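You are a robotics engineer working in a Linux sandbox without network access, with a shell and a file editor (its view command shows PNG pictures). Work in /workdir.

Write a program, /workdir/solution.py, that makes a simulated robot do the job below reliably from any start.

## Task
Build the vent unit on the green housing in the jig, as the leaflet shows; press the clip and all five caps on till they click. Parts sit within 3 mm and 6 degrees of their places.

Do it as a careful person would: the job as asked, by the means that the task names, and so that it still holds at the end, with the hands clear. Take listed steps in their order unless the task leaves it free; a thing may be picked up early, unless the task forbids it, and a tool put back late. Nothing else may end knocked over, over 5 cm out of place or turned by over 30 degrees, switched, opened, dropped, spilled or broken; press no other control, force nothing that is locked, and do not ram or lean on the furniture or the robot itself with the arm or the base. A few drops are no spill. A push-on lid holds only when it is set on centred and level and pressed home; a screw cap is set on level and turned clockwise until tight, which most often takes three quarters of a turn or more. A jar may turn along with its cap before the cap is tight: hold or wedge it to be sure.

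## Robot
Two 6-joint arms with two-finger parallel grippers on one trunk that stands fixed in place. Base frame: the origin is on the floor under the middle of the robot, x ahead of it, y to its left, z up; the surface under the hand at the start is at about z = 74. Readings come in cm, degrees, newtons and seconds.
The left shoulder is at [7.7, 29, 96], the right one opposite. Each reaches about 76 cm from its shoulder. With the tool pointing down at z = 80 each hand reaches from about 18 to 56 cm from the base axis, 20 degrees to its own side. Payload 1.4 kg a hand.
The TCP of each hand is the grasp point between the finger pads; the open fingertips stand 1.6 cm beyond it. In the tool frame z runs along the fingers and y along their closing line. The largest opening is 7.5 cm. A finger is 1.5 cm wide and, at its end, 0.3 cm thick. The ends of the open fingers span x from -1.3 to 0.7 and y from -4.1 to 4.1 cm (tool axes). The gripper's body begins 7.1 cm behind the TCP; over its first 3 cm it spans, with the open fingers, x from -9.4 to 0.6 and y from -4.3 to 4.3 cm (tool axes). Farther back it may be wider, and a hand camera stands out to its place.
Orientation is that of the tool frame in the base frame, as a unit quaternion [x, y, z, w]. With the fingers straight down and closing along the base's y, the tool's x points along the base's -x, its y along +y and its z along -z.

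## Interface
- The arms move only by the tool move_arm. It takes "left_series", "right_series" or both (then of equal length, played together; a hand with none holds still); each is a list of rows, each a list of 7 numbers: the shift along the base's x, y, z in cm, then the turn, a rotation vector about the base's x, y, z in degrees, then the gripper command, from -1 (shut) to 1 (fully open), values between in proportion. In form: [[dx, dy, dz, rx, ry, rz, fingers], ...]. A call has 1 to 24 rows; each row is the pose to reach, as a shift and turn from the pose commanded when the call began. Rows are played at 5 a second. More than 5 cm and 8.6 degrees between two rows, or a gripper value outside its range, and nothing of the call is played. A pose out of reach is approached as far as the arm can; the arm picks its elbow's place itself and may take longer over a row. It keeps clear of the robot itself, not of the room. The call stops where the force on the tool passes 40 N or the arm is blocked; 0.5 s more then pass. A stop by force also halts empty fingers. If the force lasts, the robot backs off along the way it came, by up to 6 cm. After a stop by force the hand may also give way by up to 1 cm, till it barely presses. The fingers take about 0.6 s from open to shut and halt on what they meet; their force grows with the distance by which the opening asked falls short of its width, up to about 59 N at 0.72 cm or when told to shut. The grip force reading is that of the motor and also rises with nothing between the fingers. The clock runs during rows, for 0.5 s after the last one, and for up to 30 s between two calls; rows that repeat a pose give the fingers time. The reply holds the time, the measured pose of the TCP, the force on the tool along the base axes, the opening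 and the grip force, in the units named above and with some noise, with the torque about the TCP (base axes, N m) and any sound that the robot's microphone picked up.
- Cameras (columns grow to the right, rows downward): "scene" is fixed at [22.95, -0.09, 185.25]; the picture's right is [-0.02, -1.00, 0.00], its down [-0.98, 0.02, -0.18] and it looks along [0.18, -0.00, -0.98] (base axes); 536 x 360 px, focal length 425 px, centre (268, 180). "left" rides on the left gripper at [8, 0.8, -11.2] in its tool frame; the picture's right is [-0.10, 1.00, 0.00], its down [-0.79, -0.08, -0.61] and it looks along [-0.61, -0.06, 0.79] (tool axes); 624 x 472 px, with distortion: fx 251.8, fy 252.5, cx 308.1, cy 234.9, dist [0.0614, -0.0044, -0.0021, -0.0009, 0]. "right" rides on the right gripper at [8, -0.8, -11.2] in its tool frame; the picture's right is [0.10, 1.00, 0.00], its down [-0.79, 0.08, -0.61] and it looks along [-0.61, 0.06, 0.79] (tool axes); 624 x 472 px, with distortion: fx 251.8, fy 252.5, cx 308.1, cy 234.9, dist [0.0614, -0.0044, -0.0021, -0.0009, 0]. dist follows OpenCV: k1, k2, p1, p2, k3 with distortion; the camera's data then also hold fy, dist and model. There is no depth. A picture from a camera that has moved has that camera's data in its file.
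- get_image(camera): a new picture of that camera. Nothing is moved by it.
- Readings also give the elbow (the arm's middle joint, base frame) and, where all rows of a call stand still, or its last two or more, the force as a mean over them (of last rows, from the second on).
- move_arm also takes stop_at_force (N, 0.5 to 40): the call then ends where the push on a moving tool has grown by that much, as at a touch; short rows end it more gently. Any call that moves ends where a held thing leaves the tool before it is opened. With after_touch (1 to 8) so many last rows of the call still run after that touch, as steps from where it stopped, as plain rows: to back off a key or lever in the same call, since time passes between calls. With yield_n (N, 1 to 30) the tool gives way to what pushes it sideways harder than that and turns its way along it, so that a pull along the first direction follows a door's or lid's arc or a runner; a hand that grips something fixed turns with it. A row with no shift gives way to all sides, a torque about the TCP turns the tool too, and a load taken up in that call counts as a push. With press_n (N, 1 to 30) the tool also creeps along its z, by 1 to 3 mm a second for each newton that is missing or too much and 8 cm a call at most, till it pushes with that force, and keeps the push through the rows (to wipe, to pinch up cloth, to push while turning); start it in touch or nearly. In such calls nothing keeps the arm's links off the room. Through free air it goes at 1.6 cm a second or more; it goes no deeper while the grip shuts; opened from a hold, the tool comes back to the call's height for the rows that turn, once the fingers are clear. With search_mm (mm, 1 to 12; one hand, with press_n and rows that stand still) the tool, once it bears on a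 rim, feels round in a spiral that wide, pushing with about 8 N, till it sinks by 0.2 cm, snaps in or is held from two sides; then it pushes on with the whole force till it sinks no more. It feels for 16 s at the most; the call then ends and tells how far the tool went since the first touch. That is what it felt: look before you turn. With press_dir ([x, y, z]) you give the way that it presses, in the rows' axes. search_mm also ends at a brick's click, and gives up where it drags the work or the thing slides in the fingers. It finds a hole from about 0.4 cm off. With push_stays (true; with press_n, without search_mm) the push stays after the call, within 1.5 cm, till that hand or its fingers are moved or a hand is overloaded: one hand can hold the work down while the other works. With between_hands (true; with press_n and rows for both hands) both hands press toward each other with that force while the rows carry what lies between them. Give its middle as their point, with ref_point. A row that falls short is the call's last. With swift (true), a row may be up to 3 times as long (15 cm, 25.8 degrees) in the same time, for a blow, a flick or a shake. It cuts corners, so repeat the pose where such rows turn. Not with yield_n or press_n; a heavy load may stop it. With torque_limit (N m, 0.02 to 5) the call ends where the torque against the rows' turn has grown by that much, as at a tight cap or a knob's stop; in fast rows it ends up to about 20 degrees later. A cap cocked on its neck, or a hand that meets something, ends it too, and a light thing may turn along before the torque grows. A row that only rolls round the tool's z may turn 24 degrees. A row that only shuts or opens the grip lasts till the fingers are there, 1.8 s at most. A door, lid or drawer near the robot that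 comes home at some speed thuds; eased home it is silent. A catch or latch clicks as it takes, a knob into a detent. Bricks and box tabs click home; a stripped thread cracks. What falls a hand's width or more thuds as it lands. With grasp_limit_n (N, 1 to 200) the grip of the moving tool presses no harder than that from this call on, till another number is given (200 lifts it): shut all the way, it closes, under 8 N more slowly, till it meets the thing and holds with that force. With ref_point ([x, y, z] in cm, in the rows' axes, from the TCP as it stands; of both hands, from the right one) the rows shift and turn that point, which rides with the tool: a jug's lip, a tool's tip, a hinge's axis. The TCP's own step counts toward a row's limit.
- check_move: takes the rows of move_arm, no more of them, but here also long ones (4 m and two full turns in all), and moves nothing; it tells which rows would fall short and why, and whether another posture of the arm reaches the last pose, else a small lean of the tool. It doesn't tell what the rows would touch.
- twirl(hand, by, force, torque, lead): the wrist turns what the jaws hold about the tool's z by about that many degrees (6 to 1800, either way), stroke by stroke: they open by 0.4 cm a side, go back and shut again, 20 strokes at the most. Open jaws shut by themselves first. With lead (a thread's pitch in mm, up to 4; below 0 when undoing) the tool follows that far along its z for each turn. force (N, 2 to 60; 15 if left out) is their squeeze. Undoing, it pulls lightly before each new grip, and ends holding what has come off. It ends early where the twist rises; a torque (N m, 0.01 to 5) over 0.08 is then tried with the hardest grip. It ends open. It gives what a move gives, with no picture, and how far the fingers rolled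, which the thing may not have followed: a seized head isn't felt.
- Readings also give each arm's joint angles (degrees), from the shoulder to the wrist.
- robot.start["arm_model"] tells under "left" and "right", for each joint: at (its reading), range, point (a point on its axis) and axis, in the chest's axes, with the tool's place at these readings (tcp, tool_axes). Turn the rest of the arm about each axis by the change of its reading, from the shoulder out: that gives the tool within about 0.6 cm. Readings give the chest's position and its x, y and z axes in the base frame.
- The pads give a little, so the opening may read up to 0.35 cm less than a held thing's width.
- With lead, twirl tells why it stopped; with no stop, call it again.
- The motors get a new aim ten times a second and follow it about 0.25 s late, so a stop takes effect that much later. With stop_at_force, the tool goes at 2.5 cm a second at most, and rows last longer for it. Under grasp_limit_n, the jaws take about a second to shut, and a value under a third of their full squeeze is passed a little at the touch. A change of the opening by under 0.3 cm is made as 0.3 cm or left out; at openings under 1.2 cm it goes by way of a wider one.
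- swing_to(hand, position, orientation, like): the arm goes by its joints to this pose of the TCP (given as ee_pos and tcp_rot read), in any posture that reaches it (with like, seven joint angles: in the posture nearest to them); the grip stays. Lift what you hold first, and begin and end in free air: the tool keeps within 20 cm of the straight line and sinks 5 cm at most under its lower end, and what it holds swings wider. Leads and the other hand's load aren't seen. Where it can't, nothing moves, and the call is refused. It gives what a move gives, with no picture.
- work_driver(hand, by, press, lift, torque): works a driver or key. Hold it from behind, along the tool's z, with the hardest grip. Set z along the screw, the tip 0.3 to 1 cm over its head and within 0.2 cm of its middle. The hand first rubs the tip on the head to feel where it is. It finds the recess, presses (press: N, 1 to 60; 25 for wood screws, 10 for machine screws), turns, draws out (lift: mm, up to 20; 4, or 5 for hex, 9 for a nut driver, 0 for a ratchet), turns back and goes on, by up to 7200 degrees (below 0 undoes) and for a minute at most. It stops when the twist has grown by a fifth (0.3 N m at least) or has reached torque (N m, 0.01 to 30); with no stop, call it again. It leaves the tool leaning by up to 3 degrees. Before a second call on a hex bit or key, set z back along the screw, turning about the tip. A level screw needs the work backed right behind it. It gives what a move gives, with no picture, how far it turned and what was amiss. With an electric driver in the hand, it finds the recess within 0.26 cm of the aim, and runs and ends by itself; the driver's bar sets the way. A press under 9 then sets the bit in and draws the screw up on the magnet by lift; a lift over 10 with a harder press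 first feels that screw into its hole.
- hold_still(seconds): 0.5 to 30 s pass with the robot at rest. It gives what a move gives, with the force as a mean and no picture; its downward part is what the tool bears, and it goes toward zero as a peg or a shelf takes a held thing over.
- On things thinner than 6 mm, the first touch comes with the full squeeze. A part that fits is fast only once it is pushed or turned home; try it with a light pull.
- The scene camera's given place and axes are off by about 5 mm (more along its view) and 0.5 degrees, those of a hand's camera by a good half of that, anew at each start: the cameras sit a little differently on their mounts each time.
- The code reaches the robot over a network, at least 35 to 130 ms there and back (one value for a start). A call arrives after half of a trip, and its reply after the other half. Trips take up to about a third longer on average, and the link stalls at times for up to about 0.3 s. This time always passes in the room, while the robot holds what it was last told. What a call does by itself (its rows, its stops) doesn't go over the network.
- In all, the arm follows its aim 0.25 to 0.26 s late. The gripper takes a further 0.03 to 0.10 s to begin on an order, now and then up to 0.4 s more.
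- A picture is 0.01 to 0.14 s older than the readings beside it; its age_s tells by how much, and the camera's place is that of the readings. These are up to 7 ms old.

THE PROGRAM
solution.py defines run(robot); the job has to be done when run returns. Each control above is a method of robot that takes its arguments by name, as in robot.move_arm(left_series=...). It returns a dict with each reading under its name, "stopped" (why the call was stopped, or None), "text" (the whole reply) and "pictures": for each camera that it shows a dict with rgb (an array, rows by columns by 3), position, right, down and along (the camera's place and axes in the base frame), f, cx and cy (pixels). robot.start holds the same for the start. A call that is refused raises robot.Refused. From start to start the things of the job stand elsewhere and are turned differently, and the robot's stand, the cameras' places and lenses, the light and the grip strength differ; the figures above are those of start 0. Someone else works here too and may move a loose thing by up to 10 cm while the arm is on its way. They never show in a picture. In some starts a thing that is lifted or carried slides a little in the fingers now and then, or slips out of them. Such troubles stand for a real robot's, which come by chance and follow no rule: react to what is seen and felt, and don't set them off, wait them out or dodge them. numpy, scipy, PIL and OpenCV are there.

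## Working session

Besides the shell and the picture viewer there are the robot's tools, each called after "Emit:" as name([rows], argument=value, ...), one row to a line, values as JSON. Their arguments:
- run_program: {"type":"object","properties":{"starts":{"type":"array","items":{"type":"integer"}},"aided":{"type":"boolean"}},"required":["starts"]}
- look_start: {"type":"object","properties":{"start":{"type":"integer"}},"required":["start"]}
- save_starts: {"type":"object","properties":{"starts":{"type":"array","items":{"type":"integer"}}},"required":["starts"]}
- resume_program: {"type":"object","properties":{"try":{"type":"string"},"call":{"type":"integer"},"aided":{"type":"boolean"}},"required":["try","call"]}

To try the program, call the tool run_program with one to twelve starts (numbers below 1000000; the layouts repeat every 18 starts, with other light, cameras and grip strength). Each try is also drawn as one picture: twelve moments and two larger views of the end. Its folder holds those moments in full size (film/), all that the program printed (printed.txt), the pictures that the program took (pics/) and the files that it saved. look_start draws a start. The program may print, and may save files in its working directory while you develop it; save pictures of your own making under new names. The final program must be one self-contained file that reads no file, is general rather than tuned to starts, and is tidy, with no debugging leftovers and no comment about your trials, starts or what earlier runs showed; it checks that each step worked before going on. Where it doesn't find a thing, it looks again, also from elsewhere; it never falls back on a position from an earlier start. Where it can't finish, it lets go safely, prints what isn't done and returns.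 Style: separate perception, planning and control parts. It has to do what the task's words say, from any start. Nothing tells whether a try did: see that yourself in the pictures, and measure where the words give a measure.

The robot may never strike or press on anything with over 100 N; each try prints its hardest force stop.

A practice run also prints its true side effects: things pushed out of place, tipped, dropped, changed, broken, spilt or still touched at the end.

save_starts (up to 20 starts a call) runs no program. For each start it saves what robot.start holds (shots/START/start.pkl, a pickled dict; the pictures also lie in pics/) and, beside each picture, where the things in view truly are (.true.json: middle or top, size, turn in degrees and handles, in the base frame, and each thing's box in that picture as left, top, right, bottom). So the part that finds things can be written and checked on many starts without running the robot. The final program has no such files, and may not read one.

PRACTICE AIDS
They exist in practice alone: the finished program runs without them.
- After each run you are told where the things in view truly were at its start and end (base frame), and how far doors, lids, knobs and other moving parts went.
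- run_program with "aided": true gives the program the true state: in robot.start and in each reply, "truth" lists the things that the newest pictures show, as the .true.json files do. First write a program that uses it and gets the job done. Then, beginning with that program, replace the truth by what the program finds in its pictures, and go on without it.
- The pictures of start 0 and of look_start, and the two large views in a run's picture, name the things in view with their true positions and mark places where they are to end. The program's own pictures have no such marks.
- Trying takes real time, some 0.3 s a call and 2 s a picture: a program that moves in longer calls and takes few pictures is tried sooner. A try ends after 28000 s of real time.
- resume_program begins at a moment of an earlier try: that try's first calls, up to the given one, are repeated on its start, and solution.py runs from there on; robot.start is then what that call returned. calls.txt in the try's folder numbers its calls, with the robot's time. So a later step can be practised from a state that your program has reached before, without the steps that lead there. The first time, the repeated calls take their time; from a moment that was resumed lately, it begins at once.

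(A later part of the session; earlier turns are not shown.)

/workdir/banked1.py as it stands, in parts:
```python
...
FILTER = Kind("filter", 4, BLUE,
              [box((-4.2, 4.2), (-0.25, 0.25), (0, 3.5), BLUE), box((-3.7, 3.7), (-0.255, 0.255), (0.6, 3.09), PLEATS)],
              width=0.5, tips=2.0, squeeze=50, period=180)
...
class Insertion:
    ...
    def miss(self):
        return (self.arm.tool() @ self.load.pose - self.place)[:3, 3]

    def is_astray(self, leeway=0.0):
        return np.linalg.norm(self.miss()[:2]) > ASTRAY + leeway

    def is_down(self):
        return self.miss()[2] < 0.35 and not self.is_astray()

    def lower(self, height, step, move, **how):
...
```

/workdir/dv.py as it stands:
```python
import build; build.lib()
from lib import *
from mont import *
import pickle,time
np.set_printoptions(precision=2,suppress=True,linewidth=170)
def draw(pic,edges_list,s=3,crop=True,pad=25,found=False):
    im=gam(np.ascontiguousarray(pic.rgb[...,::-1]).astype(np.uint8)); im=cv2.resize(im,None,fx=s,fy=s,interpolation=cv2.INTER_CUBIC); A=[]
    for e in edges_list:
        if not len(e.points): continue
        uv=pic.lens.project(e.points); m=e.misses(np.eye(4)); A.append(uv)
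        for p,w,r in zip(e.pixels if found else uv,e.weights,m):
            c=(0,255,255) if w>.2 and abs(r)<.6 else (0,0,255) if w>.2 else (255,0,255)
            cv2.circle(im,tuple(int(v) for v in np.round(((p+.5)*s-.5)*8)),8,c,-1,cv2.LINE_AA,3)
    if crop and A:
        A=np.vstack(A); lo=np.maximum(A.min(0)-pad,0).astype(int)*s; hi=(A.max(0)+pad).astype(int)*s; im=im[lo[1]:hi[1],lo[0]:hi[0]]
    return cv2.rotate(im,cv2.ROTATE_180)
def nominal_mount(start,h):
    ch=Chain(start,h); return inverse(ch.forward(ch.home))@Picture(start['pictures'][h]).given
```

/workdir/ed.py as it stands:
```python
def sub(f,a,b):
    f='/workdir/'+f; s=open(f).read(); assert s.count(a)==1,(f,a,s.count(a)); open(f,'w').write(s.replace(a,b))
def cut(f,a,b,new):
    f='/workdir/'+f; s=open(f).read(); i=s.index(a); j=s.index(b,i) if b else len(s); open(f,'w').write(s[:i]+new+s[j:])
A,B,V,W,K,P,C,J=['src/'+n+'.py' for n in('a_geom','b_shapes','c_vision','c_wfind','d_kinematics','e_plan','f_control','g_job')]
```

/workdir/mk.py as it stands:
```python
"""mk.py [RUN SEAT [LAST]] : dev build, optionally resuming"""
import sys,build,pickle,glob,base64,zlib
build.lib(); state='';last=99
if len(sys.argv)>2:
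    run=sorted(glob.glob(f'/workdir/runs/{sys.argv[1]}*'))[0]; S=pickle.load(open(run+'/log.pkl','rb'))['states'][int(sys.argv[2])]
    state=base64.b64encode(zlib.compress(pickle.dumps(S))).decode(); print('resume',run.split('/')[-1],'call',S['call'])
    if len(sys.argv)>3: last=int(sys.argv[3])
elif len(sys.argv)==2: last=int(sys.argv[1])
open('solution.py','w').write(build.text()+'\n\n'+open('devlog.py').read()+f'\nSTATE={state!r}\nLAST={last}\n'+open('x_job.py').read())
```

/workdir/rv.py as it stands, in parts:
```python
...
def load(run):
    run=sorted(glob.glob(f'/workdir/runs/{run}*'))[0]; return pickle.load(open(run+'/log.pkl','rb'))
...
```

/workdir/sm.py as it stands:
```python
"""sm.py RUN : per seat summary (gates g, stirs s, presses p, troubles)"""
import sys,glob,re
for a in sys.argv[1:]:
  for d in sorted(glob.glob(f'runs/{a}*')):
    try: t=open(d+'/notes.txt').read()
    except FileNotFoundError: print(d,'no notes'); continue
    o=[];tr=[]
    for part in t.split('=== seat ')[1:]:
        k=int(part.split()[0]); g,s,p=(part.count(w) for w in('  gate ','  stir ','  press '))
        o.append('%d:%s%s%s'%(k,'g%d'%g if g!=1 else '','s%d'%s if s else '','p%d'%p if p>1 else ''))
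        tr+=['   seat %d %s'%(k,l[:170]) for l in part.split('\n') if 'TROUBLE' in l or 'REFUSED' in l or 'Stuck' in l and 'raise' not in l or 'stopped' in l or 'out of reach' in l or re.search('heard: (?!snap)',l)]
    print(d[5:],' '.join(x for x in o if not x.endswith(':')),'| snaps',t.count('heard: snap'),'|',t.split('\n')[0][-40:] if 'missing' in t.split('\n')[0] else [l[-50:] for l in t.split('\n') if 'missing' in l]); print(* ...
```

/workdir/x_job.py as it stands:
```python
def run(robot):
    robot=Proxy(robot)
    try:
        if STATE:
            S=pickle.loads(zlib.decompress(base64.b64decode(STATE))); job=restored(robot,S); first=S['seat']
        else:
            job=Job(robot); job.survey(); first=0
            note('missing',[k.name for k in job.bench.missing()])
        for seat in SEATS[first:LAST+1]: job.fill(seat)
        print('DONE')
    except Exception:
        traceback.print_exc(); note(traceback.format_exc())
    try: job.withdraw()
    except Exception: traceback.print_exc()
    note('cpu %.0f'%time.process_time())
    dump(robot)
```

View /workdir/runs/033_start102/film.png

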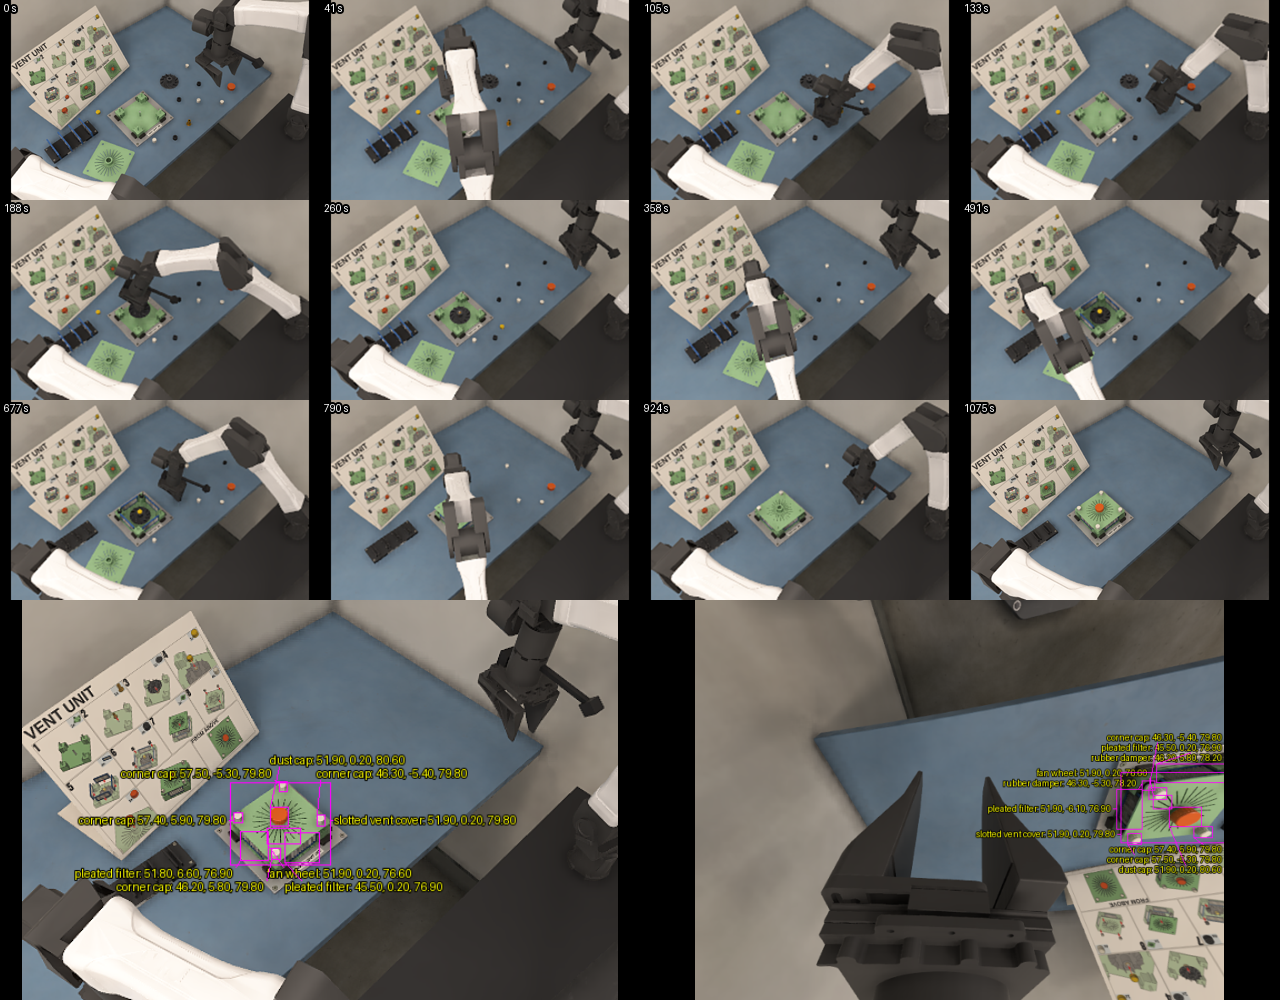

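```bash
cd /workdir && cat > t50.py <<'EOF'
import glob,re,sys,numpy as np
np.set_printoptions(precision=2,suppress=True,linewidth=150)
R={k:[] for k in (3,4,5,6)}
for a in sys.argv[1:]:
  for d in sorted(glob.glob(f'runs/{a}*')):
    try: t=open(d+'/notes.txt').read()
    except: continue
    for part in t.split('=== seat ')[1:]:
        k=int(part.split()[0])
        if k not in R or 'TROUBLE' in part or 'Traceback' in part: continue
        dn=re.findall(r'down \[([^\]]*)\]',part); tl=re.findall(r'tilt (\d+)',part); rim=re.findall(r'rim \[([^\]]*)\]',part)
        if not dn: continue
        v=np.array(dn[-1].split(),float); 
        along,across=(v[1],v[0]) if k in (3,6) else (v[0],v[1])
        R[k].append((d[5:],int(tl[-1]),along,across,v[2],rim[-1] if rim else ''))
for k in R:
    A=np.array([r[1:5] for r in R[k]],float); print(k,len(A),'tilts',sorted(set(A[:,0])),'along',np.percentile(A[:,1],[0,10,50,90,100]),'across',np.percentile(A[:,2],[0,10,50,90,100]))
for r in R[3]: print(r)
EOF
python3 t50.py 028 029
```

```text
3 16 tilts [np.float64(0.0), np.float64(10.0), np.float64(14.0)] along [-0.11 -0.06  0.01  0.09  0.17] across [0.02 0.04 0.08 0.17 0.27]
4 16 tilts [np.float64(0.0)] along [-0.12 -0.04  0.    0.06  0.09] across [-0.11 -0.1  -0.03  0.03  0.1 ]
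5 15 tilts [np.float64(0.0)] along [0.02 0.03 0.06 0.16 0.21] across [-0.05 -0.03  0.06  0.09  0.16]
6 14 tilts [np.float64(0.0)] along [-0.08 -0.06  0.01  0.09  0.13] across [-0.13 -0.1  -0.05  0.06  0.07]
('028_start19', 0, np.float64(0.02), np.float64(0.11), np.float64(1.08), '-0.07 -0.08 -0.07 -0.07')
('028_start21', 10, np.float64(-0.03), np.float64(0.04), np.float64(2.52), '0.35 0.31 0.33 0.33')
('028_start23', 10, np.float64(-0.06), np.float64(0.05), np.float64(2.57), '0.43 0.43 0.43 0.43')
('028_start24', 0, np.float64(-0.06), np.float64(0.07), np.float64(1.05), '-0.11 -0.22 -0.17 -0.16')
('028_start25', 10, np.float64(-0.06), np.float64(0.07), np.float64(2.59), '0.43 0.41 0.43 0.42')
('028_start26', 10, np.float64(0.07), np.float64(0.13), np.float64(2.55), '0.35 0.27 0.31 0.31')
('028_start28', 10, np.float64(-0.11), np.float64(0.08), np.float64(2.53), '0.29 0.29 0.29 0.28')
('028_start30', 14, np.float64(0.05), np.float64(0.27), np.float64(2.76), '0.43 0.26 0.35 0.34')
('028_start32', 0, np.float64(-0.02), np.float64(0.08), np.float64(1.18), ' 0.01 -0.01 -0.   -0.  ')
('028_start33', 0, np.float64(0.07), np.float64(0.03), np.float64(1.18), '-0.04 -0.05 -0.05 -0.05')
('028_start34', 10, np.float64(0.0), np.float64(0.16), np.float64(2.5), '0.46 0.4  0.43 0.42')
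('029_start16', 10, np.float64(0.17), np.float64(0.18), np.float64(2.5), '0.43 0.48 0.46 0.45')
('029_start18', 14, np.float64(0.03), np.float64(0.08), np.float64(2.86), '0.3  0.25 0.27 0.27')
('029_start19', 0, np.float64(0.02), np.float64(0.02), np.float64(1.21), '-0.03 -0.07 -0.05 -0.05')
('029_start23', 10, np.float64(0.1), np.float64(0.11), np.float64(2.51), '0.35 0.37 0.36 0.36')
('029_start25', 10, np.float64(-0.02), np.float64(0.09), np.float64(2.59), '0.48 0.29 0.39 0.38')
```

```bash
cd /workdir && cat rv.py; head -30 runs/032*/notes.txt | cut -c1-200
```

```text
"""review helpers: python3 rv.py RUN first last [crop]"""
from dv import *
import json,sys,glob
HOUS={**{s:(51.8,5.3) for s in(0,3,5,11,16)},**{s:(41.8,15.3) for s in(1,2,6,9,14)},4:(56.8,.3),**{s:(51.8,10.3) for s in(7,8,10)},12:(51.8,.3),13:(51.8,.3),15:(46.8,15.3),17:(51.8,15.3)}
KN={k.name:k for k in KINDS}
def load(run):
    run=sorted(glob.glob(f'/workdir/runs/{run}*'))[0]; return pickle.load(open(run+'/log.pkl','rb'))
def pic_of(v):
    rgb=cv2.imdecode(v['png'],1); l=v['lens']; G=v['given']
    return Picture(dict(rgb=rgb,f=l['focal'][0],fy=l['focal'][1],cx=l['centre'][0]+.5,cy=l['centre'][1]+.5,dist=[l[k] for k in('k1','k2','p1','p2','k3')],position=G[:3,3],right=G[:3,0],down=G[:3,1],along=G[:3,2]))
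def view_of(v,anchored=True):
    op=v['opening']
    th=[(hand_shape(op),np.eye(4))]+([(KN[v['load'][0]].shape,v['load'][1])] if v['load'] else [])
    return View(pic_of(v),v['anchored'] if anchored else v['camera'],seen_from(v['mount'],th))
def bench_of(b,D=None):
    B=Bench(); B.loose=[Part(KN[n],T) for n,T in b['loose']]; B.fitted=[Part(KN[n],T) for n,T in b['fitted']]; B.rack=b['rack']
    if D: B.walls=D['walls']; B.off_table=D['off']
    return B
def overlay(D,n,box=None,s=1,dots=True):
    v=D['views'][n-1]; im=gam(cv2.imdecode(v['png'],1)[...,::-1].copy()); im=cv2.resize(im,None,fx=s,fy=s,interpolation=cv2.INTER_CUBIC)
    for f in D['fits'] if dots else []:
        if f['n']==n and (f['support']>.3 or f['name']=='jig'):
            for p,w,r in zip(f['uv'],f['w'],f['miss']):
                c=(0,255,255) if w>.2 and abs(r)<.7 else (0,0,255) if w>.2 else (255,0,255)
                cv2.circle(im,tuple(int(x) for x in np.round(((p+.5)*s-.5)*8)),6 if s<2 else 8,c,-1,cv2.LINE_AA,3)
    im=cv2.rotate(im,cv2.ROTATE_180)
    return im if box is None else im[box[1]*s:box[3]*s,box[0]*s:box[2]*s]
def sheet(D,ns,box=None,s=1,cols=4,scale=1,dots=True):
    mont([overlay(D,n,box,s,dots) for n in ns],cols,'/workdir/v/m.png',scale,['p%d c%d %s'%(n,D['views'][n-1]['call'],D['views'][n-1]['side'][0]) for n in ns])
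def truth(s):
    T=json.load(open(f'/workdir/shots/{s%18}/pics/000_scene.true.json'))['things']
    for h in('left','right'):
        for t in json.load(open(f'/workdir/shots/{s%18}/pics/000_{h}.true.json'))['things']:
            if not any(t['centre']==u['centre'] for u in T): T.append(t)
    return [(t['name'],np.array(t['centre'][:2])-HOUS[s%18]) for t in T]
def make(cls,d): o=cls.__new__(cls); o.__dict__.update(d); return o
def arms_of(S):
    arms=[]
    for a,c,k in S['arms']:
        arm=make(Arm,a); arm.chain=make(Chain,c); arm.calibration=make(Calibration,k); arm.calibration.chain=arm.chain; arm.correction=np.eye(4); arms.append(arm)
    return arms
if __name__=='__main__':
    D=load(sys.argv[1]); ns=[int(x) for x in sys.argv[2].split(',')] if ',' in sys.argv[2] else list(range(int(sys.argv[2]),min(int(sys.argv[3]),len(D['views']))+1))
    m=sys.argv[-1]
    if m=='c': sheet(D,ns,(190,170,430,370),2,3 if len(ns)<=9 else 4,1 if len(ns)<=9 else .8)
    elif m=='p': sheet(D,ns,(190,170,430,370),2,3 if len(ns)<=9 else 4,1 if len(ns)<=9 else .8,False)
    else: sheet(D,ns,None,1,4 if len(ns)>6 else 3 if len(ns)>4 else 2,.62 if len(ns)>6 else .8 if len(ns)>4 else 1)
[c197 p0 t0] === seat 3
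[c197 p0 t0] filter cost 12.1 [ 8.4  24.59] -> [6.3  0.   2.81] tilt 14
[c199 p1 t273]   measure 0.92/0.94 [ 0.21 -0.13 -0.19]
[c201 p2 t276]   measure 0.74/0.81 [-0.1  -0.11  0.04]
[c206 p2 t280]   take left lean 32 err [0.07 0.05 0.06] [0.07 0.04 0.05] open 0.41
[c208 p3 t285]   load 0.97/0.95 58 [ 0.05  0.   -0.08 -0.    6.    0.  ] moved [ 0.05  0.24 -0.21] anchor True [ 0.1  -0.17  0.05]
[c213 p4 t291]   load 0.98/0.94 48 [ 0.05  0.   -0.08 -0.    6.    0.  ] moved [0. 0. 0.] anchor True [-0.01 -0.24  0.07]
[c220 p4 t296]   gate [ 0.08 -0.33  3.96 -3.95  0.22 -0.94]
[c227 p4 t302]   down [ 0.45 -0.43  2.85 -4.64 -0.7  -1.  ] 0.40
[c230 p4 t313]   stir [-0.02 -0.25  3.09 -0.91 -0.03 -0.48]
[c236 p4 t318]   down [ 0.03 -0.36  3.07 -1.03 -0.33 -0.54] 0.40
[c237 p5 t318]   load 0.89/0.75 32 [ 0.05  0.   -0.08 -0.    6.    0.  ] moved [0. 0. 0.] anchor True [ 0.12  0.05 -0.04]
[c237 p5 t318]   rim [0.3  0.13 0.21 0.21]
[c244 p7 t329]   fitted 0.15 [-0.01  0.03  0.81  2.36 -0.01  0.06]
[c246 p8 t333]   fitted 0.19 [-0.    0.1   0.95 -2.28 -3.63  0.87]
[c249 p9 t342]   fitted 0.18 [ 0.01  0.1   0.38 -4.73 -1.01 -0.3 ]
[c251 p10 t345]   fitted 0.03 [ 0.01 -0.01  0.1  -0.27  1.34 -0.06]
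[c291 p28 t416] Traceback (most recent call last):
  File "solution.py", line 2099, in run
    for seat in SEATS[first:LAST+1]: job.fill(seat)
                                     ~~~~~~~~^^^^^^
  File "solution.py", line 2072, in fill
    note('=== seat', k); return _fill(self, seat)
                                ~~~~~^^^^^^^^^^^^
  File "solution.py", line 1983, in fill
    if self.advance(seat):
       ~~~~~~~~~~~~^^^^^^
  File "solution.py", line 1969, in advance
    self.confirm(arm, self.bench.fitted[-1])
    ~~~~~~~~~~~~^^^^^^^^^^^^^^^^^^^^^^^^^^^^
```

```bash
cd /workdir && cat > e5.py <<'EOF'
from ed import *
sub(C,"""        return self.miss()[2] < 0.35 and not self.is_astray()
""","""        between_posts = self.load.kind is not FILTER or abs(self.miss() @ self.place[:3, 0]) < 0.28
        return self.miss()[2] < 0.35 and between_posts and not self.is_astray()
""")
EOF
python3 e5.py && python3 mk.py 99
```

```text
(no output)
```

Emit:
run_program(starts=[36,37,38,39,40,43,44,45,46,50,51,53], aided=true)

```text
start 36: the program ran to its end; ended at 1107 s after 853 calls; force stops 0; side effects: none; picture: runs/034_start36/film.png
truly, at the start (base frame, cm): brass bush middle [35.5, 9.0, 75.2], turned 87.0 degrees; fan wheel middle [65.0, -15.2, 75.1], turned 89.0 degrees; pleated filter middle [60.8, 38.0, 76.9], turned 0.0 degrees; rubber damper middle [52.8, -20.4, 74.6], turned -59.0 degrees; pleated filter middle [60.8, 33.5, 76.9], turned 0.0 degrees; rubber damper middle [43.9, -9.7, 74.6], turned -68.0 degrees; pleated filter middle [60.8, 29.0, 76.9], turned 0.0 degrees; rubber damper middle [38.4, -28.3, 74.6], turned -94.0 degrees; pleated filter middle [60.8, 24.5, 76.9], turned 0.0 degrees; rubber damper middle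 [33.5, -29.6, 74.6], turned 98.0 degrees; slotted vent cover middle [42.5, 35.9, 75.0], turned -126.0 degrees; spindle clip middle [65.6, 4.6, 74.5], turned 120.0 degrees; corner cap middle [36.4, 3.7, 74.7], turned 148.0 degrees; corner cap middle [48.3, -46.4, 74.7], turned 6.0 degrees; corner cap middle [47.6, -21.4, 74.7], turned -20.0 degrees; corner cap middle [48.6, -12.1, 74.7], turned 91.0 degrees
truly, at the end (base frame, cm): fan wheel middle [51.9, 5.3, 76.6], turned 116.0 degrees; pleated filter middle [51.9, -1.1, 76.9], turned 0.0 degrees; pleated filter middle [45.5, 5.3, 76.9], turned -90.0 degrees; rubber damper middle [57.4, -0.3, 78.2], turned -62.0 degrees; rubber damper middle [46.2, -0.3, 78.2], turned -124.0 degrees; slotted vent cover middle [51.9, 5.3, 79.8], turned -180.0 degrees; corner cap middle [57.4, 10.9, 79.8], turned 176.0 degrees; corner cap middle [46.2, -0.3, 79.8], turned 46.0 degrees; corner cap middle [57.4, -0.3, 79.8], turned -11.0 degrees; corner cap middle [46.2, 10.9, 79.8], turned 111.0 degrees; dust cap middle [51.9, 5.3, 80.6], turned -101.0 degrees; vent housing middle [51.8, 5.3, 77.4], turned -90.0 degrees
DONE

start 37: the program ran to its end; ended at 1082 s after 851 calls; force stops 0; side effects: none; picture: runs/034_start37/film.png
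truly, at the start (base frame, cm): brass bush middle [27.5, 21.2, 75.2], turned -34.0 degrees; fan wheel middle [60.4, -13.2, 75.1], turned 136.0 degrees; pleated filter middle [50.8, 48.0, 76.9], turned 0.0 degrees; rubber damper middle [43.4, -23.0, 74.6], turned -8.0 degrees; pleated filter middle [50.8, 43.5, 76.9], turned 0.0 degrees; rubber damper middle [37.6, -23.1, 74.6], turned 10.0 degrees; pleated filter middle [50.8, 39.0, 76.9], turned 0.0 degrees; rubber damper middle [32.4, -35.2, 74.6], turned 124.0 degrees; pleated filter middle [50.8, 34.5, 76.9], turned 0.0 degrees; rubber damper middle [25.8, 12.5, 74.6], turned -39.0 degrees; slotted vent cover middle [33.9, 45.2, 75.0], turned 98.0 degrees; spindle clip middle [22.3, 26.1, 74.5], turned 116.0 degrees; corner cap middle [31.4, -13.7, 74.7], turned -36.0 degrees; corner cap middle [31.2, 13.8, 74.7], turned 152.0 degrees; corner cap middle [47.7, -1.5, 74.7], turned 132.0 degrees; corner cap middle [31.7, -1.8, 74.7], turned 115.0 degrees
truly, at the end (base frame, cm): fan wheel middle [41.9, 15.3, 76.6], turned -166.0 degrees; pleated filter middle [35.5, 15.3, 76.9], turned -90.0 degrees; pleated filter middle [41.8, 21.6, 76.9], turned 0.0 degrees; pleated filter middle [41.8, 8.9, 76.9], turned 0.0 degrees; slotted vent cover middle [41.9, 15.2, 79.8], turned 90.0 degrees; corner cap middle [47.4, 20.9, 79.8], turned 24.0 degrees; corner cap middle [36.2, 20.9, 79.8], turned 122.0 degrees; corner cap middle [36.2, 9.7, 79.8], turned 121.0 degrees; corner cap middle [47.4, 9.7, 79.8], turned 128.0 degrees; dust cap middle [41.9, 15.2, 80.6], turned 1.0 degrees; vent housing middle [41.8, 15.3, 77.4], turned -90.0 degrees
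Beginning this step anew: the fingers have missed the fan wheel
DONE

start 38: the program ran to its end; ended at 1057 s after 833 calls; force stops 0; side effects: none; picture: runs/034_start38/film.png
truly, at the start (base frame, cm): brass bush middle [35.5, 2.5, 75.2], turned 115.0 degrees; fan wheel middle [48.2, -4.7, 75.1], turned -178.0 degrees; pleated filter middle [50.8, 48.0, 76.9], turned 0.0 degrees; rubber damper middle [40.8, -17.5, 74.6], turned 46.0 degrees; pleated filter middle [50.8, 43.5, 76.9], turned 0.0 degrees; rubber damper middle [26.3, -15.0, 74.6], turned -62.0 degrees; pleated filter middle [50.8, 39.0, 76.9], turned 0.0 degrees; rubber damper middle [39.2, -27.7, 74.6], turned -15.0 degrees; pleated filter middle [50.8, 34.5, 76.9], turned 0.0 degrees; rubber damper middle [29.3, -3.1, 74.6], turned -69.0 degrees; slotted vent cover middle [34.4, 43.1, 75.0], turned -40.0 degrees; spindle clip middle [57.5, 15.6, 74.5], turned 48.0 degrees; corner cap middle [55.6, -34.7, 74.7], turned 149.0 degrees; corner cap middle [48.4, -28.2, 74.7], turned 64.0 degrees; corner cap middle [29.2, 2.4, 74.7], turned -79.0 degrees; corner cap middle [53.5, -21.3, 74.7], turned 142.0 degrees
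truly, at the end (base frame, cm): fan wheel middle [41.9, 15.3, 76.6], turned -168.0 degrees; pleated filter middle [35.5, 15.3, 76.9], turned -90.0 degrees; pleated filter middle [41.9, 21.7, 76.9], turned 0.0 degrees; pleated filter middle [41.8, 9.0, 76.9], turned 0.0 degrees; slotted vent cover middle [41.8, 15.3, 79.8], turned -90.0 degrees; corner cap middle [36.3, 20.9, 79.8], turned -81.0 degrees; corner cap middle [47.5, 20.9, 79.8], turned -167.0 degrees; corner cap middle [47.4, 9.7, 79.8], turned -50.0 degrees; corner cap middle [36.2, 9.7, 79.8], turned -168.0 degrees; dust cap middle [41.8, 15.3, 80.6], turned 68.0 degrees; vent housing middle [41.9, 15.3, 77.4], turned -90.0 degrees
Beginning this step anew: the spindle clip has slipped out of the fingers
DONE

start 39: the program ran to its end; ended at 1109 s after 860 calls; force stops 0; side effects: none; picture: runs/034_start39/film.png
truly, at the start (base frame, cm): brass bush middle [45.0, -27.7, 75.2], turned 119.0 degrees; fan wheel middle [63.0, -20.9, 75.1], turned -170.0 degrees; pleated filter middle [60.8, 38.0, 76.9], turned 0.0 degrees; rubber damper middle [33.9, 2.9, 74.6], turned 21.0 degrees; pleated filter middle [60.8, 33.5, 76.9], turned 0.0 degrees; rubber damper middle [52.8, -12.5, 74.6], turned 91.0 degrees; pleated filter middle [60.8, 29.0, 76.9], turned 0.0 degrees; rubber damper middle [64.3, -4.3, 74.6], turned 17.0 degrees; pleated filter middle [60.8, 24.5, 76.9], turned 0.0 degrees; slotted vent cover middle [43.2, 30.5, 75.0], turned 124.0 degrees; spindle clip middle [39.8, -41.8, 74.5], turned -35.0 degrees; corner cap middle [46.0, -10.8, 74.7], turned 41.0 degrees; corner cap middle [59.5, -8.7, 74.7], turned 135.0 degrees; corner cap middle [42.5, -16.7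, 74.7], turned -93.0 degrees; corner cap middle [47.2, -23.8, 74.7], turned 117.0 degrees; dust cap middle [38.6, -25.2, 74.7], turned -157.0 degrees
truly, at the end (base frame, cm): fan wheel middle [51.8, 5.3, 76.6], turned -140.0 degrees; pleated filter middle [45.5, 5.3, 76.9], turned -90.0 degrees; pleated filter middle [51.8, 11.7, 76.9], turned 0.0 degrees; rubber damper middle [57.4, -0.2, 78.2], turned 105.0 degrees; pleated filter middle [51.8, -1.0, 76.9], turned 0.0 degrees; rubber damper middle [46.2, -0.2, 78.2], turned 109.0 degrees; slotted vent cover middle [51.8, 5.3, 79.8], turned 90.0 degrees; corner cap middle [57.4, 10.9, 79.8], turned 72.0 degrees; corner cap middle [46.2, 10.9, 79.8], turned -164.0 degrees; corner cap middle [46.2, -0.3, 79.8], turned -78.0 degrees; corner cap middle [57.4, -0.3, 79.8], turned 137.0 degrees; dust cap middle [51.8, 5.3, 80.6], turned -127.0 degrees; vent housing middle [51.8, 5.3, 77.4], turned -90.0 degrees
Beginning this step anew: the fingers have missed the rubber damper
DONE

start 40: the program ran to its end; ended at 1103 s after 849 calls; force stops 0; side effects: none; picture: runs/034_start40/film.png
truly, at the start (base frame, cm): brass bush middle [36.7, -10.5, 75.2], turned 8.0 degrees; fan wheel middle [63.3, -25.2, 75.1], turned -90.0 degrees; pleated filter middle [65.8, 33.0, 76.9], turned 0.0 degrees; rubber damper middle [52.3, -17.7, 74.6], turned 7.0 degrees; pleated filter middle [65.8, 28.5, 76.9], turned 0.0 degrees; rubber damper middle [54.9, -13.1, 74.6], turned -23.0 degrees; pleated filter middle [65.8, 24.0, 76.9], turned 0.0 degrees; rubber damper middle [48.6, -29.4, 74.6], turned 166.0 degrees; pleated filter middle [65.8, 19.5, 76.9], turned 0.0 degrees; rubber damper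 middle [40.6, -17.0, 74.6], turned 62.0 degrees; slotted vent cover middle [47.5, 38.2, 75.0], turned 94.0 degrees; spindle clip middle [41.9, -4.0, 74.5], turned 26.0 degrees; corner cap middle [42.0, -29.4, 74.7], turned 80.0 degrees; corner cap middle [73.0, -19.6, 74.7], turned 175.0 degrees; corner cap middle [50.9, -13.8, 74.7], turned 81.0 degrees; corner cap middle [51.6, -36.7, 74.7], turned 122.0 degrees
truly, at the end (base frame, cm): fan wheel middle [56.9, 0.2, 76.6], turned -69.0 degrees; pleated filter middle [56.9, 6.6, 76.9], turned 0.0 degrees; rubber damper middle [51.3, -5.3, 78.2], turned -37.0 degrees; rubber damper middle [51.3, 5.8, 78.2], turned 1.0 degrees; pleated filter middle [56.9, -6.1, 76.9], turned 0.0 degrees; pleated filter middle [50.5, 0.3, 76.9], turned -90.0 degrees; slotted vent cover middle [56.9, 0.2, 79.8], turned 89.0 degrees; corner cap middle [51.2, -5.3, 79.8], turned 108.0 degrees; corner cap middle [51.3, 5.9, 79.8], turned -146.0 degrees; corner cap middle [62.5, 5.8, 79.8], turned 80.0 degrees; corner cap middle [62.4, -5.4, 79.8], turned 163.0 degrees; dust cap middle [56.9, 0.2, 80.6], turned 48.0 degrees
Beginning this step anew: the fingers have missed the corner cap
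DONE

start 43: the program ran to its end; ended at 1092 s after 852 calls; force stops 0; side effects: none; picture: runs/034_start43/film.png
truly, at the start (base frame, cm): brass bush middle [43.0, -4.4, 75.2], turned -35.0 degrees; fan wheel middle [55.1, -11.0, 75.1], turned 16.0 degrees; pleated filter middle [60.8, 43.0, 76.9], turned 0.0 degrees; rubber damper middle [35.1, 21.5, 74.6], turned 162.0 degrees; pleated filter middle [60.8, 38.5, 76.9], turned 0.0 degrees; rubber damper middle [49.9, -24.5, 74.6], turned 58.0 degrees; pleated filter middle [60.8, 34.0, 76.9], turned 0.0 degrees; rubber damper middle [65.8, -26.6, 74.6], turned 153.0 degrees; pleated filter middle [60.8, 29.5, 76.9], turned 0.0 degrees; rubber damper middle [38.3, 4.5, 74.6], turned 137.0 degrees; slotted vent cover middle [44.8, 41.7, 75.0], turned 129.0 degrees; spindle clip middle [54.1, -37.3, 74.5], turned -74.0 degrees; corner cap middle [43.8, -12.1, 74.7], turned 130.0 degrees; corner cap middle [46.2, -16.3, 74.7], turned 28.0 degrees; corner cap middle [41.6, -20.4, 74.7], turned -162.0 degrees; corner cap middle [35.5, -1.8, 74.7], turned -29.0 degrees
truly, at the end (base frame, cm): fan wheel middle [51.8, 10.3, 76.6], turned 45.0 degrees; pleated filter middle [45.5, 10.2, 76.9], turned -90.0 degrees; rubber damper middle [46.2, 4.6, 78.2], turned 99.0 degrees; pleated filter middle [51.8, 3.9, 76.9], turned 0.0 degrees; rubber damper middle [57.4, 4.6, 78.2], turned 176.0 degrees; slotted vent cover middle [51.9, 10.2, 79.8], turned 90.0 degrees; corner cap middle [57.4, 15.8, 79.8], turned 170.0 degrees; corner cap middle [46.2, 15.9, 79.8], turned 98.0 degrees; corner cap middle [46.2, 4.7, 79.8], turned -166.0 degrees; corner cap middle [57.4, 4.6, 79.8],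 turned 25.0 degrees; dust cap middle [51.9, 10.2, 80.6], turned 113.0 degrees; vent housing middle [51.8, 10.2, 77.4], turned -90.0 degrees
Beginning this step anew: the fingers have missed the fan wheel
DONE

start 44: the program ran to its end; ended at 1111 s after 851 calls; force stops 0; side effects: none; picture: runs/034_start44/film.png
truly, at the start (base frame, cm): brass bush middle [38.3, 16.2, 75.2], turned -18.0 degrees; fan wheel middle [57.1, -9.7, 75.1], turned -148.0 degrees; pleated filter middle [60.8, 43.0, 76.9], turned 0.0 degrees; rubber damper middle [51.3, -36.0, 74.6], turned -80.0 degrees; pleated filter middle [60.8, 38.5, 76.9], turned 0.0 degrees; rubber damper middle [36.9, -0.1, 74.6], turned -153.0 degrees; pleated filter middle [60.8, 34.0, 76.9], turned 0.0 degrees; rubber damper middle [38.9, -9.0, 74.6], turned -109.0 degrees; pleated filter middle [60.8, 29.5, 76.9], turned 0.0 degrees; rubber damper middle [49.5, -30.1, 74.6], turned 89.0 degrees; slotted vent cover middle [45.1, 31.6, 75.0], turned 139.0 degrees; spindle clip middle [61.1, 23.5, 74.5], turned -48.0 degrees; corner cap middle [45.4, -9.0, 74.7], turned -92.0 degrees; corner cap middle [62.0, -26.6, 74.7], turned 43.0 degrees; corner cap middle [39.1, -4.3, 74.7], turned 59.0 degrees; corner cap middle [37.2, 7.1, 74.7], turned 29.0 degrees
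truly, at the end (base frame, cm): fan wheel middle [51.8, 10.4, 76.6], turned -128.0 degrees; pleated filter middle [45.4, 10.3, 76.9], turned -90.0 degrees; rubber damper middle [57.3, 4.7, 78.2], turned -104.0 degrees; pleated filter middle [51.8, 3.9, 76.9], turned 0.0 degrees; rubber damper middle [46.1, 4.7, 78.2], turned 139.0 degrees; slotted vent cover middle [51.7, 10.3, 79.8], turned 90.0 degrees; corner cap middle [46.2, 4.7, 79.8], turned -81.0 degrees; corner cap middle [46.2, 15.9, 79.8], turned 124.0 degrees; corner cap middle [57.4, 15.9, 79.8], turned 88.0 degrees; corner cap middle [57.4, 4.7, 79.8], turned 50.0 degrees; dust cap middle [51.7, 10.3, 80.6], turned -42.0 degrees; vent housing middle [51.8, 10.3, 77.4], turned -90.0 degrees
Beginning this step anew: the fingers have missed the brass bush
DONE

start 45: the program ran to its end; ended at 1119 s after 838 calls; force stops 0; side effects: none; picture: runs/034_start45/film.png
truly, at the start (base frame, cm): brass bush middle [44.1, -16.7, 75.2], turned -176.0 degrees; fan wheel middle [55.1, -10.2, 75.1], turned -2.0 degrees; pleated filter middle [50.8, 48.0, 76.9], turned 0.0 degrees; rubber damper middle [40.2, -10.8, 74.6], turned 151.0 degrees; pleated filter middle [50.8, 43.5, 76.9], turned 0.0 degrees; rubber damper middle [26.3, 15.9, 74.6], turned -59.0 degrees; pleated filter middle [50.8, 39.0, 76.9], turned 0.0 degrees; rubber damper middle [69.2, -13.0, 74.6], turned -40.0 degrees; pleated filter middle [50.8, 34.5, 76.9], turned 0.0 degrees; rubber damper middle [37.7, -21.0, 74.6], turned 142.0 degrees; slotted vent cover middle [33.3, 51.7, 75.0], turned -149.0 degrees; spindle clip middle [46.2, -20.6, 74.5], turned -121.0 degrees; corner cap middle [30.3, -23.5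, 74.7], turned 163.0 degrees; corner cap middle [22.2, 4.4, 74.7], turned -22.0 degrees; corner cap middle [50.7, -22.6, 74.7], turned 148.0 degrees; corner cap middle [25.0, 10.8, 74.7], turned -64.0 degrees
truly, at the end (base frame, cm): fan wheel middle [41.9, 15.2, 76.6], turned 28.0 degrees; pleated filter middle [35.5, 15.2, 76.9], turned -90.0 degrees; slotted vent cover middle [41.8, 15.2, 79.8], turned 180.0 degrees; corner cap middle [36.2, 20.9, 79.8], turned -118.0 degrees; corner cap middle [47.4, 20.8, 79.8], turned -72.0 degrees; corner cap middle [36.2, 9.7, 79.8], turned -164.0 degrees; corner cap middle [47.4, 9.6, 79.8], turned -33.0 degrees; dust cap middle [41.8, 15.2, 80.6], turned 160.0 degrees; vent housing middle [41.8, 15.2, 77.4], turned -90.0 degrees
DONE

start 46: the program ran to its end; ended at 1072 s after 818 calls; force stops 0; side effects: none; picture: runs/034_start46/film.png
truly, at the start (base frame, cm): brass bush middle [39.2, 19.0, 75.2], turned -118.0 degrees; fan wheel middle [64.1, -8.5, 75.1], turned -142.0 degrees; pleated filter middle [60.8, 43.0, 76.9], turned 0.0 degrees; rubber damper middle [37.5, 6.0, 74.6], turned 7.0 degrees; pleated filter middle [60.8, 38.5, 76.9], turned 0.0 degrees; rubber damper middle [44.8, -22.3, 74.6], turned -135.0 degrees; pleated filter middle [60.8, 34.0, 76.9], turned 0.0 degrees; rubber damper middle [35.3, -8.4, 74.6], turned -59.0 degrees; pleated filter middle [60.8, 29.5, 76.9], turned 0.0 degrees; rubber damper middle [57.1, -34.5, 74.6], turned 167.0 degrees; slotted vent cover middle [42.4, 34.4, 75.0], turned -72.0 degrees; spindle clip middle [46.9, -3.6, 74.5], turned -129.0 degrees; corner cap middle [46.8, -15.5, 74.7], turned -169.0 degrees; corner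 cap middle [37.5, -28.6, 74.7], turned -42.0 degrees; corner cap middle [52.4, -10.8, 74.7], turned 47.0 degrees; corner cap middle [63.1, -21.4, 74.7], turned 3.0 degrees
truly, at the end (base frame, cm): fan wheel middle [51.8, 10.3, 76.6], turned -122.0 degrees; pleated filter middle [45.5, 10.3, 76.9], turned -90.0 degrees; rubber damper middle [57.4, 4.8, 78.2], turned 37.0 degrees; pleated filter middle [51.8, 16.7, 76.9], turned 0.0 degrees; rubber damper middle [46.2, 4.7, 78.2], turned -94.0 degrees; pleated filter middle [51.8, 3.9, 76.9], turned 0.0 degrees; rubber damper middle [57.4, 16.0, 78.2], turned -34.0 degrees; rubber damper middle [46.2, 15.9, 78.2], turned -59.0 degrees; slotted vent cover middle [51.8, 10.3, 79.8], turned -90.0 degrees; corner cap middle [57.4, 4.7, 79.8], turned -159.0 degrees; corner cap middle [46.2, 4.7, 79.8], turned -3.0 degrees; corner cap middle [57.4, 15.9, 79.8], turned 87.0 degrees; corner cap middle [46.2, 15.9, 79.8], turned 71.0 degrees; dust cap middle [51.8, 10.3, 80.6], turned -95.0 degrees; vent housing middle [51.8, 10.3, 77.4], turned -90.0 degrees
DONE

start 50: the program ran to its end; ended at 1030 s after 807 calls; force stops 0; side effects: none; picture: runs/034_start50/film.png
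truly, at the start (base frame, cm): fan wheel middle [49.0, -2.5, 75.1], turned -88.0 degrees; pleated filter middle [50.8, 48.0, 76.9], turned 0.0 degrees; rubber damper middle [26.9, -5.2, 74.6], turned 178.0 degrees; pleated filter middle [50.8, 43.5, 76.9], turned 0.0 degrees; rubber damper middle [32.1, -0.3, 74.6], turned -100.0 degrees; pleated filter middle [50.8, 39.0, 76.9], turned 0.0 degrees; rubber damper middle [37.4, -21.0, 74.6], turned 13.0 degrees; pleated filter middle [50.8, 34.5, 76.9], turned 0.0 degrees; rubber damper middle [37.6, -26.4, 74.6], turned 82.0 degrees; slotted vent cover middle [35.3, 36.6, 75.0], turned 153.0 degrees; spindle clip middle [27.9, -29.5, 74.5], turned -123.0 degrees; corner cap middle [24.4, 10.0, 74.7], turned 2.0 degrees; corner cap middle [28.7, -17.3, 74.7], turned 125.0 degrees; corner cap middle [32.4, -7.2, 74.7], turned -154.0 degrees; corner cap middle [48.9, -19.6, 74.7], turned 65.0 degrees; dust cap middle [41.1, -10.2, 74.7], turned -179.0 degrees
truly, at the end (base frame, cm): fan wheel middle [41.9, 15.3, 76.6], turned -77.0 degrees; pleated filter middle [35.5, 15.2, 76.9], turned -90.0 degrees; slotted vent cover middle [41.8, 15.2, 79.8], turned 90.0 degrees; corner cap middle [36.2, 20.9, 79.8], turned 41.0 degrees; corner cap middle [47.4, 20.9, 79.8], turned -175.0 degrees; corner cap middle [47.5, 9.7, 79.8], turned -134.0 degrees; corner cap middle [36.3, 9.7, 79.8], turned 115.0 degrees; dust cap middle [41.8, 15.2, 80.6], turned -160.0 degrees; vent housing middle [41.8, 15.3, 77.4], turned -90.0 degrees
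Beginning this step anew: the rubber damper isn't where it was
DONE

start 51: the program ran to its end; ended at 1203 s after 926 calls; force stops 0; side effects: none; picture: runs/034_start51/film.png
truly, at the start (base frame, cm): brass bush middle [31.3, 17.0, 75.2], turned 3.0 degrees; fan wheel middle [33.8, -5.1, 75.1], turned 83.0 degrees; pleated filter middle [55.8, 48.0, 76.9], turned 0.0 degrees; rubber damper middle [34.0, 23.1, 74.6], turned 146.0 degrees; pleated filter middle [55.8, 43.5, 76.9], turned 0.0 degrees; rubber damper middle [61.5, 4.7, 74.6], turned -94.0 degrees; pleated filter middle [55.8, 39.0, 76.9], turned 0.0 degrees; rubber damper middle [65.9, -9.9, 74.6], turned -38.0 degrees; pleated filter middle [55.8, 34.5, 76.9], turned 0.0 degrees; rubber damper middle [49.1, -13.6, 74.6], turned 54.0 degrees; slotted vent cover middle [39.4, 43.1, 75.0], turned -163.0 degrees; spindle clip middle [57.7, -6.2, 74.5], turned 165.0 degrees; corner cap middle [33.1, -33.9, 74.7], turned 101.0 degrees; corner cap middle [36.6, -24.2, 74.7], turned 19.0 degrees; corner cap middle [34.0, 8.1, 74.7], turned 94.0 degrees; corner cap middle [39.9, -17.8, 74.7], turned -75.0 degrees
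truly, at the end (base frame, cm): fan wheel middle [46.8, 15.3, 76.6], turned 123.0 degrees; pleated filter middle [40.5, 15.3, 76.9], turned -90.0 degrees; pleated filter middle [46.9, 21.7, 76.9], turned 0.0 degrees; pleated filter middle [46.9, 8.9, 76.9], turned 0.0 degrees; slotted vent cover middle [46.9, 15.4, 79.8], turned 180.0 degrees; corner cap middle [41.2, 20.9, 79.8], turned -140.0 degrees; corner cap middle [41.2, 9.7, 79.8], turned 59.0 degrees; corner cap middle [52.4, 9.7, 79.8], turned 95.0 degrees; corner cap middle [52.4, 20.9, 79.8], turned -14.0 degrees; dust cap middle [46.9, 15.4, 80.6], turned 125.0 degrees; vent housing middle [46.8, 15.3, 77.4], turned -90.0 degrees
DONE

start 53: the program ran to its end; ended at 1261 s after 915 calls; force stops 0; side effects: none; picture: runs/034_start53/film.png
truly, at the start (base frame, cm): brass bush middle [55.9, -18.6, 75.2], turned -113.0 degrees; fan wheel middle [47.5, -19.0, 75.1], turned 176.0 degrees; pleated filter middle [60.8, 48.0, 76.9], turned 0.0 degrees; rubber damper middle [38.4, -6.7, 74.6], turned -77.0 degrees; pleated filter middle [60.8, 43.5, 76.9], turned 0.0 degrees; rubber damper middle [36.3, 7.4, 74.6], turned -143.0 degrees; pleated filter middle [60.8, 39.0, 76.9], turned 0.0 degrees; rubber damper middle [39.6, -21.7, 74.6], turned 146.0 degrees; pleated filter middle [60.8, 34.5, 76.9], turned 0.0 degrees; rubber damper middle [58.8, -11.2, 74.6], turned 157.0 degrees; slotted vent cover middle [44.0, 38.5, 75.0], turned 137.0 degrees; spindle clip middle [35.6, -33.9, 74.5], turned 166.0 degrees; corner cap middle [66.7, -5.5, 74.7], turned -131.0 degrees; corner cap middle [35.8, 3.5, 74.7], turned 26.0 degrees; corner cap middle [40.4, -31.2, 74.7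], turned -4.0 degrees; corner cap middle [45.9, -30.3, 74.7], turned -43.0 degrees
truly, at the end (base frame, cm): fan wheel middle [51.9, 15.3, 76.6], turned -154.0 degrees; pleated filter middle [45.5, 15.3, 76.9], turned -90.0 degrees; rubber damper middle [57.4, 9.7, 78.2], turned -25.0 degrees; pleated filter middle [51.8, 9.0, 76.9], turned 0.0 degrees; slotted vent cover middle [51.9, 15.3, 79.8], turned 90.0 degrees; corner cap middle [46.2, 20.9, 79.8], turned -71.0 degrees; corner cap middle [57.4, 9.7, 79.8], turned 46.0 degrees; corner cap middle [46.2, 9.7, 79.8], turned 36.0 degrees; corner cap middle [57.4, 20.9, 79.8], turned 58.0 degrees; dust cap middle [51.9, 15.3, 80.6], turned -8.0 degrees; vent housing middle [51.8, 15.3, 77.4], turned -90.0 degrees
DONE
```

```bash
cd /workdir; python3 sm.py 034 | cut -c1-230
```

```text
034_start36 3:s1 4:s1 5:s1 6:s1 7:s1 9:s1 10:s1 11:s1 14:s1 | snaps 6 | [c38 p17 t64] missing []
034_start37 3:s1 4:s1 5:s1 6:s1 8:s1 10:s1 12:s1 | snaps 6 | [c37 p16 t64] missing []
   seat 1 [c91 p23 t153]   TROUBLE the fingers have missed the fan wheel
034_start38 3:s1 4:s1 5:s1 6:s1 12:s1 14:s1 | snaps 6 | [c37 p16 t63] missing []
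   seat 2 [c138 p29 t199]     reply move_arm stopped in row 22 (left hand): the held thing left the tool; the commanded pose is now the measured one
   seat 2 [c140 p29 t201]   TROUBLE the spindle clip has slipped out of the fingers
034_start39 1:s1 3:s1 4:s1 5:s1 6:s1 7:s1 8:s1 16:s1 | snaps 6 | [c36 p16 t59] missing []
   seat 8 [c433 p71 t578]   TROUBLE the fingers have missed the rubber damper
034_start40 1:s1 3:s1 4:s1 5:s1 6:s1 7:s2 9:s1 11:s1 | snaps 6 | [c36 p16 t60] missing []
   seat 15 [c725 p104 t945]   TROUBLE the fingers have missed the corner cap
034_start43 1:s1 3:s1 4:s1 5:s1 6:s1 9:s1 10:s1 14:s1 | snaps 6 | [c36 p16 t62] missing []
   seat 1 [c90 p23 t148]   TROUBLE the fingers have missed the fan wheel
034_start44 3:s1 4:s1 5:s1 6:s1 8:s1 12:s1 14:s1 16:s1 | snaps 6 | [c36 p16 t62] missing []
   seat 0 [c51 p18 t101]   TROUBLE the fingers have missed the brass bush
034_start45 3:s1 4:s1 5:s1 6:s1 8:s1 9:s1 10:s1 14:s1 | snaps 6 | [c37 p16 t66] missing []
034_start46 1:s1 3:s1 4:s1 5:s1 6:s1 | snaps 6 | [c36 p16 t62] missing []
034_start50 3:s1 4:s1 5:s1 6:s1 10:s1 | snaps 6 | [c37 p16 t64] missing []
   seat 8 [c404 p68 t552]   TROUBLE the rubber damper isn't where it was
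034_start51 3:s1 4:s1 5:s1 6:s1 9:s1 10:s1 12:s1 | snaps 6 | [c37 p16 t65] missing []
034_start53 3:s1 4:s1 5:s1 6:s1 8:s1 12:s1 13:s1 | snaps 6 | [c37 p16 t68] missing []
```

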